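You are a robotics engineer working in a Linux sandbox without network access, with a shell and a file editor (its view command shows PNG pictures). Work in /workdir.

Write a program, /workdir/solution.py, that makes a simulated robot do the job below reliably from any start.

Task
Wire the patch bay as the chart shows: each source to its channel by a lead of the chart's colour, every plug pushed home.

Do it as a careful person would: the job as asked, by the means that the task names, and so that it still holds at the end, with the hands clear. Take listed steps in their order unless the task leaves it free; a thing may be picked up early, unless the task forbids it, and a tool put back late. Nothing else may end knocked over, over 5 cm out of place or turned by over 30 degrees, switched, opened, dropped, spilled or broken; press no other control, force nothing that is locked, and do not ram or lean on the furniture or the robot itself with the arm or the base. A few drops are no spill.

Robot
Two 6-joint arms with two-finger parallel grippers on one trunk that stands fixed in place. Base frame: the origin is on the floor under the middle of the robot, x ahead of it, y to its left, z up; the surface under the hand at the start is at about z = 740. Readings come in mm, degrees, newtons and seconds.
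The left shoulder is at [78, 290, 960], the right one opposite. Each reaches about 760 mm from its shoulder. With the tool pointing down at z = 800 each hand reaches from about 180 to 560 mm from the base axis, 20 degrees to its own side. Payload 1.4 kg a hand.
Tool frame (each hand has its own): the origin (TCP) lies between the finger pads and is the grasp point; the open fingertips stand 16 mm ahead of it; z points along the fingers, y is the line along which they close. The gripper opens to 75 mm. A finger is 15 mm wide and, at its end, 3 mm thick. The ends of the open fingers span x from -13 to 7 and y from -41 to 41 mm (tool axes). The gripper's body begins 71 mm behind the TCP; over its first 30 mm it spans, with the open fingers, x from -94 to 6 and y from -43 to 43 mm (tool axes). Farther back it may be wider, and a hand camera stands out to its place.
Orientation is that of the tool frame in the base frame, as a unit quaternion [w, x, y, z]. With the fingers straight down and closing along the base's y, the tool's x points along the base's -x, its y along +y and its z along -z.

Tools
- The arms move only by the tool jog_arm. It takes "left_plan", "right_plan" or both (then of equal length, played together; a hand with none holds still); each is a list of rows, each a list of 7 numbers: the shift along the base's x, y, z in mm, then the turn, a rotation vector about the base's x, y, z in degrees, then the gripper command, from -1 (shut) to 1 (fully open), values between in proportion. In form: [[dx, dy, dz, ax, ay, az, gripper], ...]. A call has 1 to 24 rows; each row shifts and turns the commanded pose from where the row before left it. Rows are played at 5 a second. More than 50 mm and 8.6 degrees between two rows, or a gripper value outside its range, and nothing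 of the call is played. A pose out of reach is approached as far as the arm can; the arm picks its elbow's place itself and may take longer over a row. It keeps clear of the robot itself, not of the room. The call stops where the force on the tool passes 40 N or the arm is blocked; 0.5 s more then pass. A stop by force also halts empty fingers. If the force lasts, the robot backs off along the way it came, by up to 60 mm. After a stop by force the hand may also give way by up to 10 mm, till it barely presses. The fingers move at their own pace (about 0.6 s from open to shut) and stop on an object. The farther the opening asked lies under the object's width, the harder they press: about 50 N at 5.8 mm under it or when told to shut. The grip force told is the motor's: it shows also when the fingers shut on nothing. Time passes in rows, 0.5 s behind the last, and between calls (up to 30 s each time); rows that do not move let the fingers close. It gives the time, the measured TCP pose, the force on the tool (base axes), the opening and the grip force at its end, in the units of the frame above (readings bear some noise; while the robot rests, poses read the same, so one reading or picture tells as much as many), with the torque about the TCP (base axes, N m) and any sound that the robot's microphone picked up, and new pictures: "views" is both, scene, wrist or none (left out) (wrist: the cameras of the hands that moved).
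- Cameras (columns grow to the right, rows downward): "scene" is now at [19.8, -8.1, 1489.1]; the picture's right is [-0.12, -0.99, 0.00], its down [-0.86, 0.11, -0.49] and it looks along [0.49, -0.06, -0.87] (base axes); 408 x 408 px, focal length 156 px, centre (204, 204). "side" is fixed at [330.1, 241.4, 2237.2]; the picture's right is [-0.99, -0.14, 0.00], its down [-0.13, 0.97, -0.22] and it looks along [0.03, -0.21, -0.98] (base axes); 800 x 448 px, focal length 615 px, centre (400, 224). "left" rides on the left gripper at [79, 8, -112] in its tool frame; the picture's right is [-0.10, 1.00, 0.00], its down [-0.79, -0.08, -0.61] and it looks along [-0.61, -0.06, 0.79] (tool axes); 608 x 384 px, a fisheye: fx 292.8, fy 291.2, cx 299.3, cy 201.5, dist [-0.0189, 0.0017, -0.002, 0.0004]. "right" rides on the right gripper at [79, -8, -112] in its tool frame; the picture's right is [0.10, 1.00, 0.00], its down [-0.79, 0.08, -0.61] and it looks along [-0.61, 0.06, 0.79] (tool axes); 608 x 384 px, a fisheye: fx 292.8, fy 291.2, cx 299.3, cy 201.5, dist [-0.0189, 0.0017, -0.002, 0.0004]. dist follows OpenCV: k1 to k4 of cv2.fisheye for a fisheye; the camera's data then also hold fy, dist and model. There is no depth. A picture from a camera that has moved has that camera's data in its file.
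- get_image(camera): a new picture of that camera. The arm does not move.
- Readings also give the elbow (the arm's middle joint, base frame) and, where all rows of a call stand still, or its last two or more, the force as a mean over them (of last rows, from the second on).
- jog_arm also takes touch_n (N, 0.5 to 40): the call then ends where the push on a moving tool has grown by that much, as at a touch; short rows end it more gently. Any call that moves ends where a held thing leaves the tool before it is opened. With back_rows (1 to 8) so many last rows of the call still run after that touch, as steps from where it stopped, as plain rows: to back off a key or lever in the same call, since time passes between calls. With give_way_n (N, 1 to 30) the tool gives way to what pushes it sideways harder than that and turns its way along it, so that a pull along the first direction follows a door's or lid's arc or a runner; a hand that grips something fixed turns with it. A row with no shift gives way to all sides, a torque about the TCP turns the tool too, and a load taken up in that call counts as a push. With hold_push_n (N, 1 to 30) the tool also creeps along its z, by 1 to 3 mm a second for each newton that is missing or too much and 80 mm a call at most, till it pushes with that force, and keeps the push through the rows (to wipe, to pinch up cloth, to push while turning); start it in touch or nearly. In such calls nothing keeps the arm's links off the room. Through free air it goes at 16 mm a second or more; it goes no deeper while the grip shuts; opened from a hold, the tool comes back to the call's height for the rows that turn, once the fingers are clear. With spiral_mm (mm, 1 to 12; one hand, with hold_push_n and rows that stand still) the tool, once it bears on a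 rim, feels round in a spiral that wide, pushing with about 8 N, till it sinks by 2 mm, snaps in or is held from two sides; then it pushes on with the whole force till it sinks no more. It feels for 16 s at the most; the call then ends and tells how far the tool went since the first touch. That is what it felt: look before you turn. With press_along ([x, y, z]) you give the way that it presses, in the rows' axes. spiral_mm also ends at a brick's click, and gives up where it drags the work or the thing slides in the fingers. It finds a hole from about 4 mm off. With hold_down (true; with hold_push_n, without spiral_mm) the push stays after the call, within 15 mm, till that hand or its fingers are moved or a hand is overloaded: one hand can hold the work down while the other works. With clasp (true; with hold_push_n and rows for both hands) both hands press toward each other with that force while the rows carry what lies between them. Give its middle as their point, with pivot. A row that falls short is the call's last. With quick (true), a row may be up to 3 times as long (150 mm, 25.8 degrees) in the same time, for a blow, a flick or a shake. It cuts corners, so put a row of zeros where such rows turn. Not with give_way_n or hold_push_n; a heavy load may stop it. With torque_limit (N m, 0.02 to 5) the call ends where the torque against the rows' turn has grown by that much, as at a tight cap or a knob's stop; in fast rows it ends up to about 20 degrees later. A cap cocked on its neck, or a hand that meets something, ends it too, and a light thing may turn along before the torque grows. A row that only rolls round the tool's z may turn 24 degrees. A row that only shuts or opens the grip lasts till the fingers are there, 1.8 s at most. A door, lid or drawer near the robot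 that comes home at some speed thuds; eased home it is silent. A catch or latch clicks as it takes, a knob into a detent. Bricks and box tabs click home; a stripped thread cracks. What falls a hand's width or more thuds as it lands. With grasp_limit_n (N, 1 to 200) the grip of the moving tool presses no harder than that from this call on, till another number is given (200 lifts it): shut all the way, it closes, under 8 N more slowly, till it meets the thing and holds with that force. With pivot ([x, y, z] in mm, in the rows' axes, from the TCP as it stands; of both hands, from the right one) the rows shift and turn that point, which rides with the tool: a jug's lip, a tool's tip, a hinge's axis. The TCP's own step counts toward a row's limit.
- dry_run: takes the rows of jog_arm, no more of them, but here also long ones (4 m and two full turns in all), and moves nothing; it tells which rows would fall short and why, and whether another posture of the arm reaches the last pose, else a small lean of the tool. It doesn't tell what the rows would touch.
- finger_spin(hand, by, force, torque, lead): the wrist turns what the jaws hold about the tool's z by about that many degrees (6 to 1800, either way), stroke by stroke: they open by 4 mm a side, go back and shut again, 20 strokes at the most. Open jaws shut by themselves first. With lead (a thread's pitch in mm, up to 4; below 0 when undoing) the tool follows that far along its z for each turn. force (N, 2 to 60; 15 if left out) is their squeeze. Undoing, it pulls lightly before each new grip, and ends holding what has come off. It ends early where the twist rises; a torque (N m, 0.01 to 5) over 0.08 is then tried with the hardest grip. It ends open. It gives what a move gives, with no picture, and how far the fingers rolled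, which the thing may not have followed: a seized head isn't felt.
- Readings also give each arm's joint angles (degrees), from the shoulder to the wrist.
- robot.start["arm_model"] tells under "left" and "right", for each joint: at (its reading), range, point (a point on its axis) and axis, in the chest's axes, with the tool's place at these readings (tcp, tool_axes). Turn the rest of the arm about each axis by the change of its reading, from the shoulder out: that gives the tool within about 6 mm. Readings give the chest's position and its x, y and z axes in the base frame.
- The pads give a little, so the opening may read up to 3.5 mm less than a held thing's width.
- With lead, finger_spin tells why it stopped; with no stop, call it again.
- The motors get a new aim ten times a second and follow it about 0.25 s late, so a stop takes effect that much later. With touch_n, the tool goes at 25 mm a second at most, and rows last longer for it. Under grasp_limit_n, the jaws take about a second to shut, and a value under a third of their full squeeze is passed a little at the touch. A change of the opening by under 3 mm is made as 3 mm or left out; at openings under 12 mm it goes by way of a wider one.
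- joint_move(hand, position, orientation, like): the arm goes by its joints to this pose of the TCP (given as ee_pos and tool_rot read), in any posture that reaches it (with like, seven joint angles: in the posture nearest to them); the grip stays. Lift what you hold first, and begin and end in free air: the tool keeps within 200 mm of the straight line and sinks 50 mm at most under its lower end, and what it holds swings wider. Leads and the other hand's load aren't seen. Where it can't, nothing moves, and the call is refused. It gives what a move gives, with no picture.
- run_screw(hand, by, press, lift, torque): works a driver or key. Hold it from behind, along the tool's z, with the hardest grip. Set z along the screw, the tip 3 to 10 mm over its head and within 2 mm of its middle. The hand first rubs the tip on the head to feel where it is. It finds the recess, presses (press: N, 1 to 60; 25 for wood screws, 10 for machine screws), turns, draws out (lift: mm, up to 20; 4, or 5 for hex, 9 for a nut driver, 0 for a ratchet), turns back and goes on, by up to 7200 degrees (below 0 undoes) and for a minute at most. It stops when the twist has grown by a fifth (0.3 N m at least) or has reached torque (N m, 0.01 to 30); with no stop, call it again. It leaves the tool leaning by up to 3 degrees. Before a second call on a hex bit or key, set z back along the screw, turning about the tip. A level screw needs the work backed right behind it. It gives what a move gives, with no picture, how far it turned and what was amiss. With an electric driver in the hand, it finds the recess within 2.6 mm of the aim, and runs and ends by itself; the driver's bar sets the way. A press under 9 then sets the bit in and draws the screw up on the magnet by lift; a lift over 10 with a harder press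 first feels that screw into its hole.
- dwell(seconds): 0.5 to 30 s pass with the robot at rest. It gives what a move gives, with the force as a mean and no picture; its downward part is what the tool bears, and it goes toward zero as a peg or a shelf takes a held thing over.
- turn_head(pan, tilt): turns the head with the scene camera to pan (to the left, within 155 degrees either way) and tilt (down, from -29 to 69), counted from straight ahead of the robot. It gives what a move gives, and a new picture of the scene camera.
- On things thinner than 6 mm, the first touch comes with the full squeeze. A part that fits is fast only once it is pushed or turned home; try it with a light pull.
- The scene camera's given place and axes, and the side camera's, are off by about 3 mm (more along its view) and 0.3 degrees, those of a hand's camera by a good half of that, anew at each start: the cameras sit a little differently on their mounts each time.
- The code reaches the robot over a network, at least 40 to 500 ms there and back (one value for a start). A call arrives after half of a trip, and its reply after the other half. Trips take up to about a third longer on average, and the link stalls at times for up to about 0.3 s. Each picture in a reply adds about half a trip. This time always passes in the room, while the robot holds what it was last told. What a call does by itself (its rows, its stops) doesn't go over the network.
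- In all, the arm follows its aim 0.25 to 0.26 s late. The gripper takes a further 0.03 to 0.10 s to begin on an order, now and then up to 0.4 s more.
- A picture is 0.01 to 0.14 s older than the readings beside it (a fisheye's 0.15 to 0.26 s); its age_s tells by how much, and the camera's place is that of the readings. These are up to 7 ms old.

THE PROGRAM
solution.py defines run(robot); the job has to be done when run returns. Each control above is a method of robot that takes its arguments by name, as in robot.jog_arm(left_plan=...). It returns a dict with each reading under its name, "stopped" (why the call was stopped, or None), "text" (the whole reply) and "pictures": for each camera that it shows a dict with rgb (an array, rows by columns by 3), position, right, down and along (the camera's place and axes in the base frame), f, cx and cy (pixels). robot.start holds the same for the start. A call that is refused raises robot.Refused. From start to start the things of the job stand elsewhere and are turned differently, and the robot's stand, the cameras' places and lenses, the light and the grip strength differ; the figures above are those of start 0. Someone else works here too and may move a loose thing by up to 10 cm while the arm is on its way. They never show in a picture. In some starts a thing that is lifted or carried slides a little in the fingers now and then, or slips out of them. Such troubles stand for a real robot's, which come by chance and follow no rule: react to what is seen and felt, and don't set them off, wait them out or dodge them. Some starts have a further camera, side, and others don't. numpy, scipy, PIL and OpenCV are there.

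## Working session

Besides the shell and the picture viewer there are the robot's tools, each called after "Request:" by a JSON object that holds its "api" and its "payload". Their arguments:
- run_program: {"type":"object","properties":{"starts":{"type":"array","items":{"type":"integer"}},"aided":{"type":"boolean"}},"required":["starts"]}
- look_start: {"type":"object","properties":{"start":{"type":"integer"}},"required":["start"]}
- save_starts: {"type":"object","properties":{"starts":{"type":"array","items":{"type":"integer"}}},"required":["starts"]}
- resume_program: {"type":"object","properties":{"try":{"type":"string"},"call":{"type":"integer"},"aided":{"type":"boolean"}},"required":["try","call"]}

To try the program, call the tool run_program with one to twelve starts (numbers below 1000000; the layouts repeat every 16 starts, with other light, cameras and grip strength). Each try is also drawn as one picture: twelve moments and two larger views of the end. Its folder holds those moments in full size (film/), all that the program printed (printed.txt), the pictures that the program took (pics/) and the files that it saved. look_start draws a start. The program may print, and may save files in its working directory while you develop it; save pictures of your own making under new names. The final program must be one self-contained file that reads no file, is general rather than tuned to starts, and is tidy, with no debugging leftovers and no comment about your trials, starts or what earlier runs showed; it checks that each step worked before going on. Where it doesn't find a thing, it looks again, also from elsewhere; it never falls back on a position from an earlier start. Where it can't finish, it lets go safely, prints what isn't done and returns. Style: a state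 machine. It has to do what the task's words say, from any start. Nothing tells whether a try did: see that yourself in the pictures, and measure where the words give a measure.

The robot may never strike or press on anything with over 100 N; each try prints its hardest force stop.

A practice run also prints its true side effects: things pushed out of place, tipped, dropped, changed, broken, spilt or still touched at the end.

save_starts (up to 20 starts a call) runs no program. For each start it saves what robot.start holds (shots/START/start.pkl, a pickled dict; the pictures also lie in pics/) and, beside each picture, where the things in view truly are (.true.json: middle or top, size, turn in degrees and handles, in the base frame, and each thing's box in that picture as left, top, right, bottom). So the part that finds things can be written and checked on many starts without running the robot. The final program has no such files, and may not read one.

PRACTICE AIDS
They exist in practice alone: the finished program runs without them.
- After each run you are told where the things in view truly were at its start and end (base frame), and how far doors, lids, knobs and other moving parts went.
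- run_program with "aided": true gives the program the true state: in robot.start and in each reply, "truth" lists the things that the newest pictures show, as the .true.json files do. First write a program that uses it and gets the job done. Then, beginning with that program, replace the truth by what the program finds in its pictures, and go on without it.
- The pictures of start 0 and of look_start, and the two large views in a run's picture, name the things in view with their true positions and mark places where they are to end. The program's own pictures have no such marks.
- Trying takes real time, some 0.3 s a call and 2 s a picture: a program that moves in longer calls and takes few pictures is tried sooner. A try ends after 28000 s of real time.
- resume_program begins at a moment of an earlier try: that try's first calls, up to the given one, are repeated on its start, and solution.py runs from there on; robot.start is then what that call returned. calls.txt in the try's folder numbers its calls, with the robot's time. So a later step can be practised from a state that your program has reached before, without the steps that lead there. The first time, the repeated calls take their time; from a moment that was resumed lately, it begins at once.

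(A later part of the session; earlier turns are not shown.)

```bash
cd /workdir && cat src/i_fitter.py
```

```text
# ---------------------------------------------------------------------------
# Handling the leads
# ---------------------------------------------------------------------------

# How an arm stands to a jack: its roll about the plug, and the jacks that must be empty for that.
Stance = collections.namedtuple("Stance", "cost arm jack roll empty")


class Fitter(Cell):
    """Picks plugs up, carries and lays their leads, and pushes them into the jacks."""

    LANE = -125.0                   # bay x along which leads are carried and laid
    HOME_DEPTH = 28.0               # a pin that shows less deep than this isn't home
    SURE_DEPTH = 29.2               # and one that shows deeper than this is
    PUSHES = ((16.0, 2.5), (21.0, 2.5), (24.0, 3.5), (26.0, 1.5), (28.0, 2.5))      # force and wiggle
    PULLS = (8.0, 12.0, 16.0, 20.0, 24.0, 28.0, 32.0)
    HOLD_FORCE = 28.0
    NUDGES = ((0, 0.5), (0, 2.2), (0, -1), (2.2, 0.5), (-2.2, 0.5), (0, -2.5))      # aims at a jack: leftward and up

    def __init__(self, robot):
        super().__init__(robot)
        self.seen_bay = self.bay    # as the working hand's last picture shows it
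        self.holder = None          # the arm that is at the bay's top
        self.depths = {}            # how deep each plug was last seen in its jack

    # -- picking up and putting down

    @staticmethod
    def hover(pose):
        return pose.nudged(45 * UP + 10 * np.cross(pose.axes[:, 1], UP))

    @staticmethod
    def see_lying(arm, plug, raised, reach):
        """From over it, find a plug within reach of where it is thought to lie: on the table, or raised on cords."""
        guess = Plug(plug.colour, [*plug.centre[:2], TABLE_Z + PLUG_RADIUS + 2 * raised], heading(plug.yaw))
        shifts = np.arange(-reach, reach + 1, 1.5)
        found = fit_plug(arm.view, guess, np.cross(UP, guess.axis), (14, 14, 1.2 + 2 * raised, 14, 1.5 + 3 * raised),
                         (shifts[::2], shifts, (0,), (-14, -7, 0, 7, 14), (0,)))
        if found.quality < 0.55:
            raise Setback(f"the {plug.colour} plug isn't where it was")
        return found

    @staticmethod
    def shut_at(arm, pose, grip):
        """Come down to a pose with the fingers' ends on the table, and shut them."""
        above = pose.nudged(15 * UP)
        for _ in range(2):
            arm.settle(above, -UP, run=10, rest=0)
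            if np.linalg.norm((arm.pose.origin - above.origin)[:2]) < 4:
                break
        arm.move(pose.nudged(-2 * UP), speed=12, rest=0)
        arm.press(-2.0 * UP, arm.pose([7, 0, 16]), rows=2, rest=0)
        arm.grip(0.0, look=True)
        if grip.askew and arm.width > 13.2:
            arm.grip(arm.width + 8)
            arm.grip(0.0, look=True)
        if not 10.0 < arm.width < 14.5:
            arm.grip(grip.opening)
            raise Setback("the fingers didn't close on the plug alone")

    def pick(self, arm, plug, grip):
        """Take a plug from the table, anew if it sits too far forward or back in the fingers, and lift it a little."""
        pose, arm.gripped = grip.on(plug), grip.held(plug.colour)
        forward = pose.axes @ arm.gripped.axis
        pose = pose.nudged(2 * forward)
        for allowed in (5.5, 7.0, np.inf):
            self.shut_at(arm, pose, grip)
            found = self.fit_held(arm)
            slid = (found.centre - arm.gripped.centre) @ arm.gripped.axis
            if found.quality < 0.5 or abs(slid) < allowed or arm.room(pose.nudged(slid * forward)) < arm.LAST_ROOM + 1:
                break
            arm.grip(grip.opening)
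            arm.follow(pose.nudged(18 * UP), speed=15, rest=0)
            pose = pose.nudged(slid * forward)
        arm.held, arm.trail = arm.gripped, [arm.reading]
        arm.follow(self.hover(pose), speed=20, look=True)
        self.see_held(arm)

    @staticmethod
    def fit_held(arm):
        """The plug between the fingers in the newest picture; a fit far from the last one has to be clearly better."""
        meant, last, across = arm.gripped, arm.held or arm.gripped, np.array([0.0, 1.0, 0.0])
        axes = np.array([meant.axis, across, np.cross(meant.axis, across)])
        as_before = np.concatenate([axes @ (last.centre - meant.centre), np.degrees(axes[1:] @ last.axis)])[:, None]
        anywhere = ((-6, 0, 6, 12), np.arange(-4, 5), np.arange(-7, 8), (0,), np.arange(-15, 16, 3))
        fits = [(fit_plug(arm.view.placed(arm.mount), meant, across, (3, 3, 3, 0.7, 7), search), favour)
                for search, favour in ((as_before, 0.12 * (last is not meant)), (anywhere, 0.0))]
        return max(fits, key=lambda fit: fit[0].quality + fit[1] - 2.6 * (fit[0].axis @ axes[2]) ** 2)[0]

    def see_held(self, arm):
        """Find the plug between the fingers in the newest picture."""
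        found = self.fit_held(arm)
        if arm.width < 9 or found.quality < 0.33:
            raise Setback(f"the {found.colour} plug doesn't show between the fingers")
        arm.held = found

    def put_down(self, arm, spot):
        """Set the held plug on the table and let go."""
        pose, arm.trail = pose_for(arm.held, spot), []
        arm.move(pose.nudged(25 * UP), pose.nudged(-3 * UP), speed=15, rest=0)
        arm.held, arm.trail = None, [arm.reading]
        arm.play([arm.reading], rest=0)
        arm.grip(26.0)
        arm.follow(pose.nudged(45 * UP), speed=25, rest=0)

    # -- carrying

    @staticmethod
    def hanging(arm, held, point, height):
        """A pose in which the lead's other plug hangs with its tip at a height over a point, or None."""
        for tilt in (55, 42, 68, 30):
            axes = attitude(arm.radial(point), tilt)
            pose = Frame(point * [1, 1, 0] + (TABLE_Z + height) * UP - hanging_tip(held, axes), axes)
            if arm.room(pose) > 0:
                return pose
        return None

    def carry(self, arm, start, goal):
        """Lift the held lead clear of the table and take it round the bay to hang still over a point."""
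        x, y, _ = self.bay.inverse(start)
        first = np.array([min(x, 20), y if x < -40 else np.sign(y) * max(abs(y), BAY_LENGTH / 2 + 80), 0])
        last = self.bay.inverse(goal)
        corners = [first]
        if abs(first[1] - last[1]) > 60:
            corners.append([min(self.LANE, first[0]), first[1], 0])
        corners = self.bay(corners + [last])
        poses = [arm.pose.nudged(max(TABLE_Z + 130 - arm.pose.origin[2], 0) * UP)]
        for a, b in zip(corners, corners[1:]):
            for point in np.linspace(a, b, int(np.linalg.norm(b - a) / 70) + 2)[:-1]:
                poses += list(filter(None, (self.hanging(arm, arm.held, point, height) for height in (110, 80, 50, 20, -10))))[:1]
        end = self.hanging(arm, arm.held, goal, 25)
        if end is None:
            raise Setback(f"the {arm.hand} arm can't lift the lead there")
        arm.move(*poses, end, speed=30, rest=15)

    @staticmethod
    def lay(arm, landing, end, **options):
        """Lower a hanging lead so that its other plug tips over into the landing; then go on to a pose."""
        touching = arm.pose.nudged(-25 * UP)
        arm.move(touching, touching.nudged(-45 * landing.axis - 45 * UP), end, speed=18, **options)

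    def bring(self, arm, end, **options):
        """Take a plug to a pose in a bow over what lies between, and clear of the plugs in their jacks."""
        x, y, z = self.bay.inverse((arm.pose.origin + end.origin) / 2)
        middle = self.bay([min(x, self.LANE + 10) if abs(y) < BAY_LENGTH / 2 + 50 else x, y, max(z, 110)])
        arm.move(Frame(middle, attitude(*(angles_of(arm.pose.axes) + angles_of(end.axes)) / 2)), end, speed=22, **options)

    # -- plugging in

    def slant(self, stance):
        """The direction in which the hand stands off from the plug, as seen along the jack."""
        return self.bay.axes @ turn([stance.roll, 0, 0]) @ UP

    def at_jack(self, held, stance, depth, bay=None):
        """The pose in which a held plug's tip is so far in its jack."""
        return pose_for(held, jack_plug(bay or self.seen_bay, stance.jack, held.colour, depth), stance.roll)

    def over_jack(self, held, stance):
        """The pose from which the hand looks at the jack before it goes down to it."""
        offset = 60 * self.slant(stance)
        return self.at_jack(held, stance, -28, self.bay).nudged(offset + (135 - JACKS[stance.jack, 2] - offset[2]) * UP)

    def see_bay(self, arm, anew=False):
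        """Find the bay in the newest picture: afresh, or close to where the last one showed it."""
        bay, count = self.panel.locate(arm.view, self.bay) if anew else self.panel.track(arm.view, self.seen_bay)
        if count < (9 if anew else 5):
            raise Setback("the bay's front doesn't show")
        self.seen_bay = bay
        if anew and count >= 14 and gap(upright(bay), self.bay)[0] > 20:
            self.bay = upright(bay)

    def tip_place(self, arm, jack):
        """Where the held plug's tip is from the jack's mouth, in the bay's axes."""
        self.see_bay(arm)
        self.see_held(arm)
        return self.seen_bay.inverse(arm.pose(arm.held.tip)) - JACKS[jack]

    def enter(self, stance):
        """From over a jack, bring the pin into its mouth."""
        arm, jack = stance.arm, stance.jack
        self.see_bay(arm, anew=True)
        self.see_held(arm)
        lower = self.at_jack(arm.held, stance, -22)
        beside = lower.nudged(60 * self.slant(stance))
        arm.move(beside.nudged((arm.pose.origin[2] - beside.origin[2]) * UP), beside, lower, speed=20, look=True)
        self.see_bay(arm)
        bias = np.zeros(3)          # by how much the arm keeps missing
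        for nudge in self.NUDGES:
            offset = np.array([0, *nudge])
            for attempt in range(5):
                pose = self.at_jack(arm.held, stance, -5).nudged(self.seen_bay.axes @ (offset - bias))
                arm.settle(pose, self.seen_bay.axes[:, 0], look=True)
                miss = self.tip_place(arm, jack) - offset - [-5, 0, 0]
                askew = np.linalg.norm(np.cross(arm.pose.axes @ arm.held.axis, self.seen_bay.axes[:, 0]))
                if np.hypot(*miss[1:]) < 1.3 and abs(miss[0]) < 4 and askew < 0.04:
                    break
                if attempt:
                    bias = np.clip(bias + [0.3, 0.6, 0.6] * miss, -4, 4)
            inward = self.seen_bay.axes[:, 0]
            arm.play([arm.aim + step * arm.way(inward) for step in np.linspace(0, 10 - miss[0], 5)[1:]], rest=0)
            arm.press(6.0 * inward, arm.pose(arm.held.tip), advance=7, look=True)
            depth, *aside = self.tip_place(arm, jack)
            if depth > 7.5 and np.hypot(*aside) < 2.5:
                self.depths[jack] = depth
                return
            arm.relax(rest=0)
        raise Setback(f"the plug didn't find {jack_name(jack)}")

    def hold_pose(self, arm, jack, beside, berth=0.0):
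        """A pose in which a hand can press on the bay's top while the other pushes from the pose `beside`, or None.

        The robot keeps its arms' aims apart, so these must be clear of each other as well as the arms.
        """
        pusher, options = arm.fellow, []
        pushing = pusher.chain.solve(beside)
        give = pusher.give(pushing, 26 * self.bay.axes[:, 0])
        for y, yaw, tilt in itertools.product(np.linspace(-190, 190, 20), (-90, -65, -40), (10, 25, 40)):
            away = arm.side * (y - JACKS[jack, 1])
            if away > 0:
                options.append((abs(away - 110) / 100 + tilt / 60 + (yaw + 90) / 100, y, arm.side * yaw, tilt))
        for _, y, yaw, tilt in sorted(options):
            axes = self.bay.axes @ attitude(yaw, tilt)
            pose = Frame(self.bay([BAY_DEPTH / 2, y, BAY_HEIGHT]) - axes @ [0, 0, 17], axes)
            if arm.room(pose) > 2 and arm.room(pose.nudged(45 * UP)) > 0:
                joints = arm.chain.solve(pose)
                pressing = joints + arm.give(joints, -self.HOLD_FORCE * UP)
                if arm.distance(joints, pushing) > 12 and all(
                        arm.distance(pressing, pushing + share * give) > berth for share in (1.0, 0.65, 0.3)):
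                    return pose
        return None

    def way_off(self, arm, pose):
        """Poses by which a hand leaves the bay's top, away from the other hand."""
        return [pose.nudged(40 * UP), pose.nudged(self.bay.axes @ [-30, arm.side * 110, 90])]

    def hold_bay(self, stance, tries=0):
        """Press on the bay's top, so that it stays put while the other hand pushes; after vain tries, further from it."""
        arm, usual, berth = stance.arm.fellow, self.at_jack(USUAL_HOLD, stance, 12, self.bay), 20.0 * min(tries, 2)
        poses = (self.hold_pose(arm, stance.jack, beside, room)
                 for room in (berth, berth / 2, 0.0) for beside in (stance.arm.pose, usual))
        pose = next(filter(None, poses), None)
        if pose is None:
            raise Setback("no hand can hold the bay")
        self.aside.discard(arm.hand)
        self.holder = arm
        arm.move(*self.way_off(arm, pose)[::-1], opening=1.0, rest=0)
        arm.move(pose.nudged(-5 * UP), speed=15, rest=0)
        arm.press(-self.HOLD_FORCE * UP, arm.pose([0, 0, 17]), advance=1)

    def let_go_bay(self):
        """Stop pushing and take the holding hand away; where the robot finds it too close, that hand leans aside first."""
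        arm = self.holder
        for last_try in (False, False, False, True):
            try:
                arm.fellow.relax()
                break
            except Setback:
                if last_try:
                    raise
                arm.play([arm.aim + 20 * arm.way(arm.side * self.bay.axes[:, 1])], rest=0)
        arm.relax(rest=0)
        arm.move(*self.way_off(arm, arm.pose), self.rest_pose(arm), rest=0)
        self.holder = None
        self.aside.add(arm.hand)

    def seat(self, stance, tries):
        """Push the entered plug home, harder and harder, and once more when it seems to be there."""
        arm, jack, last = stance.arm, stance.jack, 0.0
        self.hold_bay(stance, tries)
        for force, wiggle in self.PUSHES:
            if last > self.HOME_DEPTH + 2:
                force, wiggle = min(force, 22.0), 2.5
            arm.press(force * self.seen_bay.axes[:, 0], arm.pose(arm.held.tip), advance=4, wiggle=wiggle, look=True)
            self.depths[jack] = depth = self.tip_place(arm, jack)[0]
            if last > self.HOME_DEPTH and (depth < last + 1.5 or depth > PIN_LENGTH + 3):
                break
            last = depth
        self.let_go_bay()

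    def shove(self, stance, tries):
        """Push a plug by the rear of its body, with the fingers loose round its boot so that they can't cant it."""
        arm, depth = stance.arm, self.depths[stance.jack]
        self.reach_for(stance, REAR_HOLD, depth)
        arm.grip(2 * BOOT_RADII[0] + 0.5)
        arm.held, start = REAR_HOLD, arm.pose
        self.hold_bay(stance, tries)
        direction = self.seen_bay.axes[:, 0] - 0.06 * self.slant(stance)
        for force in (6.0, 15.0, 20.0, 24.0 + tries):
            arm.press(force * direction, arm.pose(REAR_HOLD.boot), advance=4, wiggle=1.0 * (force > 10))
            if gap(start, arm.pose)[0] > PIN_LENGTH - depth + 32:
                raise Setback(f"the fingers slid off the plug in {jack_name(stance.jack)}")
        self.let_go_bay()

    def pull(self, stance):
        """Draw the held plug out of its jack, pulling a little upward so that the hand stays off the table."""
        arm, inward = stance.arm, self.seen_bay.axes[:, 0]
        self.hold_bay(stance)
        start = arm.pose(arm.held.tip)
        for force in self.PULLS:
            arm.press(force * (0.45 * UP - inward), start - 15 * inward, wiggle=2.5)
            if (start - arm.pose(arm.held.tip)) @ inward > 20:
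                return self.let_go_bay()
        raise Setback(f"the plug doesn't come out of {jack_name(stance.jack)}")

    def back_off(self, stance):
        """Take the held plug out of the jack's mouth and clear of the other plugs."""
        arm, back = stance.arm, -self.bay.axes[:, 0]
        way = np.clip(self.seen_bay.inverse(arm.pose(arm.held.tip))[0] + 18, 0, 45)
        arm.follow(arm.pose.nudged(way * back), arm.pose.nudged((way + 5) * back + 60 * self.slant(stance)), speed=15)

    def release(self, stance):
        """Let go of a plug in its jack and draw back to look at it."""
        arm, back, slant = stance.arm, -self.seen_bay.axes[:, 0], self.slant(stance)
        arm.held = None
        arm.grip(21.0)
        start = arm.pose
        arm.follow(*map(start.nudged, (14 * slant + 5 * back, 45 * slant + 20 * back, 50 * slant + 25 * (back + UP))),
                   speed=20, look=True)
        if gap(start, arm.pose)[0] < 30:
            raise Setback(f"the {arm.hand} hand didn't get clear of {jack_name(stance.jack)}")

    def depth_seen(self, view, jack, colour):
        """How deep a picture shows a plug in its jack: zero if the jack is empty, None if it doesn't show."""
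        bay = self.seen_bay
        if jack in self.panel.matches(view, bay, 2, 0.97)[2]:
            return 0.0
        found = fit_plug(view, jack_plug(bay, jack, colour), bay.axes[:, 1], (12, 0.7, 0.7, 1.5, 1.5),
                         (np.arange(-24, 3, 2), (0,), (0,), (0,), (0,)))
        return float(bay.inverse(found.tip)[0]) if found.quality > 0.55 else None

    def view_jack(self, stance, aside=0.0):
        """Look at a jack from over it; or with a level hand from so far to the left, else as far to the right."""
        arm, over = stance.arm, self.over_jack(USUAL_HOLD, stance)
        pose = self.over_jack(USUAL_HOLD, stance._replace(roll=0)) if aside else over
        poses = (pose.nudged(self.bay.axes @ [-10, y, 15]) for y in (aside, -aside))
        self.travel(arm, next((pose for pose in poses if arm.room(pose) > 0), over), look=True, opening=21.0)
        self.see_bay(arm, anew=True)

    def reach_for(self, stance, held, depth):
        """Bring the open fingers down to a plug that is so far in its jack."""
        arm, slant = stance.arm, self.slant(stance)
        self.view_jack(stance)
        pose = self.at_jack(held, stance, depth)
        arm.move(pose.nudged(55 * slant), speed=20, rest=0, opening=24.0)
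        arm.settle(pose.nudged(25 * slant), -slant, look=True)
        self.see_bay(arm)
        arm.settle(self.at_jack(held, stance, depth), -slant, run=15)

    def regrip(self, stance):
        """Take hold again of a plug that is in its jack."""
        arm, held = stance.arm, PLUGGING_GRIPS[0].held(self.filled[stance.jack])
        self.reach_for(stance, held, self.depths[stance.jack] - 2)
        arm.grip(0.0, look=True)
        arm.gripped = arm.held = held
        self.tip_place(arm, stance.jack)
```

```bash
cd /workdir && cat src/g_grip.py src/h_cell.py
```

```text
# ---------------------------------------------------------------------------
# Grips, and the room that a hand needs
# ---------------------------------------------------------------------------

PLUGGING_TILT = 42.0                # the hand leans back over the cord, so that it can push
FINGER_ENDS = np.array([(x, y, 16.0) for x in (-13, 7) for y in (-10, 10)])
HAND = np.array(
    [(x, side * half, z) for side in (-1, 0, 1) for z, half, front, back in (
        (16, 17, -13, 7), (-15, 26, -42, 7), (-48, 38, -73, 7), (-71, 45, -94, 6), (-110, 52, -94, 6), (-200, 52, -94, 0))
     for x in np.linspace(front, back, 4)]
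    + [(x, y, z) for x in (40, 75, 103) for y in (-32, 0, 32) for z in (-135, -95)], float)


class Grip:
    """How the hand stands to a plug that lies on the table; with a swing, the plug turns as the fingers shut."""

    def __init__(self, tilt, roll, swing):
        self.tilt, self.roll, self.swing = tilt, roll, swing
        self.askew = abs(wrap(2 * swing) / 2)
        self.opening = 14 + 14 / np.cos(np.radians(self.askew)) + 20 * np.tan(np.radians(self.askew))
        self.cost = (roll / 11) ** 2 + (self.askew / 26) ** 2
        axes = attitude(swing, tilt, roll)
        depth = ((FINGER_ENDS @ axes.T)[:, 2].min() + PLUG_RADIUS) / np.cos(np.radians(roll))
        ahead = np.array([9, 3, 7]) @ np.cos(np.radians([90 - tilt, tilt, swing]))
        self.tool = Frame(-turn([0, 0, swing]) @ turn([roll, 0, 0]) @ [ahead, 0, depth], axes)

    def on(self, plug):
        return Frame(plug.centre, turn([0, 0, plug.yaw])) @ self.tool

    def held(self, colour):
        """Where the plug will sit in the tool's frame."""
        return Plug(colour, np.zeros(3), heading(self.swing + 180 * (abs(self.swing) > 90))).moved(self.tool.inverse)


SWINGS = range(-50, 51, 10)
PLUGGING_GRIPS = sorted((Grip(PLUGGING_TILT, roll, swing) for roll in range(-14, 15, 7) for swing in SWINGS),
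                        key=lambda grip: grip.cost)
PLAIN_GRIPS = sorted((Grip(tilt, roll, wrap(swing + flip)) for tilt in (20, 5, 35, 48) for flip in (0, 180)
                      for roll in range(-28, 29, 7) for swing in SWINGS), key=lambda grip: grip.cost)
USUAL_HOLD = PLUGGING_GRIPS[0].held("red")
# Where a plug is, in the tool's frame, when the fingers stand just behind its body.
REAR_HOLD = Plug("red", [PLUG_HALF + 21, 0, 1.5], heading(0)).moved(Frame(np.zeros(3), attitude(0, PLUGGING_TILT)).inverse)


def pose_for(held, goal, roll=0.0):
    """The tool pose that brings a held plug to a goal, with the hand leaning right by a roll about the plug."""
    def axes(axis, side):
        side = unit(side - axis * (side @ axis))
        return np.column_stack([axis, side, np.cross(axis, side)])

    rotation = max((axes(goal.axis, sense * np.cross(UP, goal.axis)) @ axes(held.axis, np.array([0.0, 1, 0])).T
                    for sense in (1, -1)), key=lambda rotation: -rotation[2, 2])
    rotation = turn(roll * goal.axis) @ rotation
    return Frame(goal.centre - rotation @ held.centre, rotation)


def bite(held):
    """How far the fingers' ends reach past a held plug's axis."""
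    return ((FINGER_ENDS - held.centre) @ unit(UP - held.axis * held.axis[2])).max()


def hanging_tip(held, axes):
    """Where, from the TCP, the tip of a held lead's other plug hangs."""
    radius, leaving = 55.0, -axes @ held.axis
    rise = np.arcsin(leaving[2])
    drop = CORD_LENGTH + radius * (np.cos(rise) - np.pi / 2 - rise) + BOOT_LENGTH + 2 * PLUG_HALF + PIN_LENGTH
    return axes @ held.boot + radius * (1 + leaving[2]) * unit(leaving * [1, 1, 0]) - drop * UP


def cord_between(first, second):
    """Points along a cord that joins two plugs in one bow."""
    t = np.linspace(0, 1, 28)[:, None]
    for handle in range(210, 0, -10):
        inner = [(plug.boot - handle * plug.axis) * [1, 1, 0] + TABLE_Z * UP for plug in (first, second)]
        curve = (1 - t) ** 3 * first.boot + 3 * t * (1 - t) * ((1 - t) * inner[0] + t * inner[1]) + t ** 3 * second.boot
        if np.linalg.norm(np.diff(curve, axis=0), axis=1).sum() < CORD_LENGTH:
            break
    return curve


def box_clearance(points, boxes):
    """How far points keep from boxes (pairs of corners); below zero inside."""
    beyond = np.maximum(boxes[:, 0] - points[..., None, :], points[..., None, :] - boxes[:, 1])
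    return np.where(beyond.max(-1) > 0, np.linalg.norm(np.maximum(beyond, 0), axis=-1), beyond.max(-1)).min(-1)


def finger_clearance(plug, grip, points):
    """How far points on the table keep from the place where the open fingers come down."""
    local = (points - plug.centre) @ turn([0, 0, plug.yaw + grip.swing])
    half = grip.opening / 2 + 4
    return box_clearance(local, np.array([[[-18, -half, -50], [12, half, 50]]])).min(initial=99.0)


# ---------------------------------------------------------------------------
# The work place: both arms, and what they have seen of it
# ---------------------------------------------------------------------------

class Cell:
    """Moves the arms about without hitting anything and keeps track of the bay."""

    SAFE_Z = TABLE_Z + 165.0
    # Camera places in the bay's frame, where along the front each looks, and the hand's roll.
    BAY_VIEWS = {
        "right": (((-200, -130, 165), -110, 0), ((-230, -270, 220), -40, 12), ((-250, 40, 300), -70, -12),
                  ((-200, 90, 165), 100, 0)),
        "left": (((-230, 320, 220), 80, -12), ((-230, 370, 180), 60, 8), ((-250, 210, 300), 130, 12),
                 ((-200, 150, 165), 110, 0))}

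    def __init__(self, robot):
        self.left, self.right = Arm(robot, "left"), Arm(robot, "right")
        self.left.fellow, self.right.fellow = self.arms = (self.right, self.left)
        self.panel = Panel()
        self.bay = Frame([480.0, -100.0, TABLE_Z], np.eye(3))
        self.aside = set()
        self.leads = []             # what lies on the table
        self.filled = {}            # the colour of the plug in each jack that has one

    def obstacles(self, jacks=()):
        """Boxes, in the bay's frame, round the bay, the chart, the plugs in their jacks and those to come."""
        boxes = [((0, -BAY_LENGTH / 2, -20), (BAY_DEPTH, BAY_LENGTH / 2, BAY_HEIGHT)),
                 ((125, -218, -20), (380, 240, 170)), ((180, -218, -20), (380, 240, 345))]
        return np.array(boxes + [((-62, y - 8, -20), (0, y + 8, z + 8)) for _, y, z in JACKS[[*self.filled, *jacks]]], float)

    def hand_clearance(self, pose, jacks=()):
        """How far a hand in a pose keeps from the obstacles."""
        return box_clearance((self.bay.inverse @ pose)(HAND), self.obstacles(jacks)).min()

    def travel(self, arm, pose, height=SAFE_Z, alone=True, **options):
        """Go to a pose over the top of things, and round the front of the chart."""
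        if alone:
            self.step_aside(arm.fellow)
        self.aside.discard(arm.hand)

        def exit_from(end):
            x, y, z = end.origin
            limit = self.bay([-40, 0, 0])[0]
            return [Frame([stop, y, max(z, height)], end.axes) for stop in ([x, limit] if x > limit else [x])]

        near = np.linalg.norm((pose.origin - arm.pose.origin)[:2]) < 60
        stops = exit_from(arm.pose)[:1] + exit_from(pose)[:1] if near else exit_from(arm.pose) + exit_from(pose)[::-1]
        arm.move(*stops, pose, **options)
        arm.trim(0.0, 3.5)

    @staticmethod
    def rest_pose(arm):
        return Frame([300, arm.side * 480, 1010], attitude(arm.side * 15, 15))

    def step_aside(self, arm):
        if arm.hand not in self.aside:
            self.travel(arm, self.rest_pose(arm), alone=False, rest=0)
            self.aside.add(arm.hand)

    @staticmethod
    def gaze(camera, target, roll=0.0):
        """A tool pose that puts the camera at a place and shows the target just clear of the fingertips."""
        ray = np.asarray(target, float) - camera
        axes = attitude(yaw_of(ray), np.degrees(np.arctan2(np.hypot(*ray[:2]), -ray[2])) - 17.0, roll)
        return Frame(camera - axes @ CAMERA, axes)

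    def look_from(self, arm, pose):
        """A picture from a pose, with the fingers shut; None if the pose is out of reach."""
        if arm.solve(pose) is None:
            return None
        self.travel(arm, pose, look=True, opening=1.0)
        return arm.view

    def find_bay(self):
        """Look for the bay's front from several places until both its ends show."""
        for arm, y, z in ((self.right, -130, 980), (self.right, -250, 1020), (self.left, 60, 1000), (self.right, -60, 900)):
            view = self.look_from(arm, self.gaze(np.array([215.0, y, z]), [480, y, TABLE_Z + 40]))
            if view is None:
                continue
            guesses = self.panel.search(view, Frame([480, y, TABLE_Z], np.eye(3)), range(-120, 121, 15),
                                        range(-20, 21, 5), (-5, -2.5, 0, 2.5, 5), (42, 240))
            bay, agreeing = self.panel.best_fit(view, guesses[:6])
            columns = np.round([patch[1] / JACK_PITCH - 0.5 for patch in self.panel.patches])[agreeing]
            if len(agreeing) >= 12 and columns.min() <= 0 and columns.max() >= COLUMNS - 1:
                self.bay = upright(bay)
                return
        raise Setback("the patch bay wasn't found")

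    def calibrate(self):
        """Look at the bay from many poses, to learn its front and the arms' true joint angles."""
        sightings, views = [], []
        for arm in self.arms:
            for camera, along, roll in self.BAY_VIEWS[arm.hand]:
                view = self.look_from(arm, self.gaze(self.bay(camera), self.bay([0, along, 50]), roll))
                if view is None:
                    continue
                guesses = self.panel.search(view, self.bay, range(-30, 31, 15), (-6, -3, 0, 3, 6), (-4, -2, 0, 2, 4), (42, 60))
                bay, agreeing = self.panel.best_fit(view, guesses[:4])
                if len(agreeing) >= 8:
                    sightings.append((arm, arm.joints - arm.offsets, arm.pose.inverse @ bay))
                    views.append((view, bay))
        if min(sum(sighting[0] is arm for sighting in sightings) for arm in self.arms) < 2:
            raise Setback("the bay's front showed in too few pictures")
        self.bay, misses = calibrate(self.arms, sightings, self.bay)
        if np.median(misses) > 8 or np.sum(misses > 20) > 1:
            raise Setback("the pictures of the bay disagree")
        self.panel.learn([pair for pair, miss in zip(views, misses) if miss < 20])
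        return misses

    def chart_views(self):
        for arm, camera in ((self.right, (-170, -20, 400)), (self.right, (-130, -110, 370)), (self.left, (-150, 190, 400))):
            view = self.look_from(arm, self.gaze(self.bay(camera), self.bay([200, 0, 260])))
            if view is not None:
                yield view

    def survey(self, point, arm=None, yaw=0.0, height=310.0):
        """Look at the table round a point, as steeply from above as an arm allows, and note what lies there."""
        arms = sorted(self.arms, key=lambda other: (other is not arm, -other.side * point[1]))
        for tilts, arm, share in itertools.product(((-10, -5, 0, 5), (10, 15, 20, 25, 30)), arms, (0.0, 0.5, 1.0)):
            for tilt in tilts:
                facing = yaw + share * (arm.radial(point) - yaw)
                camera = point * [1, 1, 0] + (TABLE_Z + height) * UP - height * np.tan(np.radians(tilt + 16)) * heading(facing)
                axes = attitude(facing, tilt)
                pose = Frame(camera - axes @ CAMERA, axes)
                if self.hand_clearance(pose) > 30 and self.look_from(arm, pose) is not None:
                    self.note(arm.view)
                    return

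    def note(self, view):
        """Bring the list of leads up to date with a picture."""
        def missing(plug):
            around = plug.centre + 35 * np.array([heading(yaw) for yaw in range(0, 360, 45)])
            return table_shows(view, self.bay, around, 48.0).all() and not any(lead.has(plug) for lead in seen)

        seen = [lead for lead in find_leads(view, self.bay) if lead.slant < 52]
        self.leads = [lead for lead in self.leads if lead.jack is not None or not any(map(missing, lead.plugs))]
        for lead in seen:
            same = [old for old in self.leads if old not in seen and old.matches(lead)]
            if not any(old.jack is not None or len(old.plugs) > len(lead.plugs) or old.slant + 12 < lead.slant > 40
                       for old in same):
                self.leads = [old for old in self.leads if old not in same] + [lead]

    def half_plugged(self, jack, plug):
        """The lead that runs from a jack to a plug on the table."""
        return Lead(plug.colour, [plug], cord_between(plug, jack_plug(self.bay, jack, plug.colour)), jack)

    def loop(self, wire):
        """The lead of a finished wire."""
        return Lead(wire.colour, [], cord_between(*(jack_plug(self.bay, jack, wire.colour) for jack in wire.jacks)))
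```

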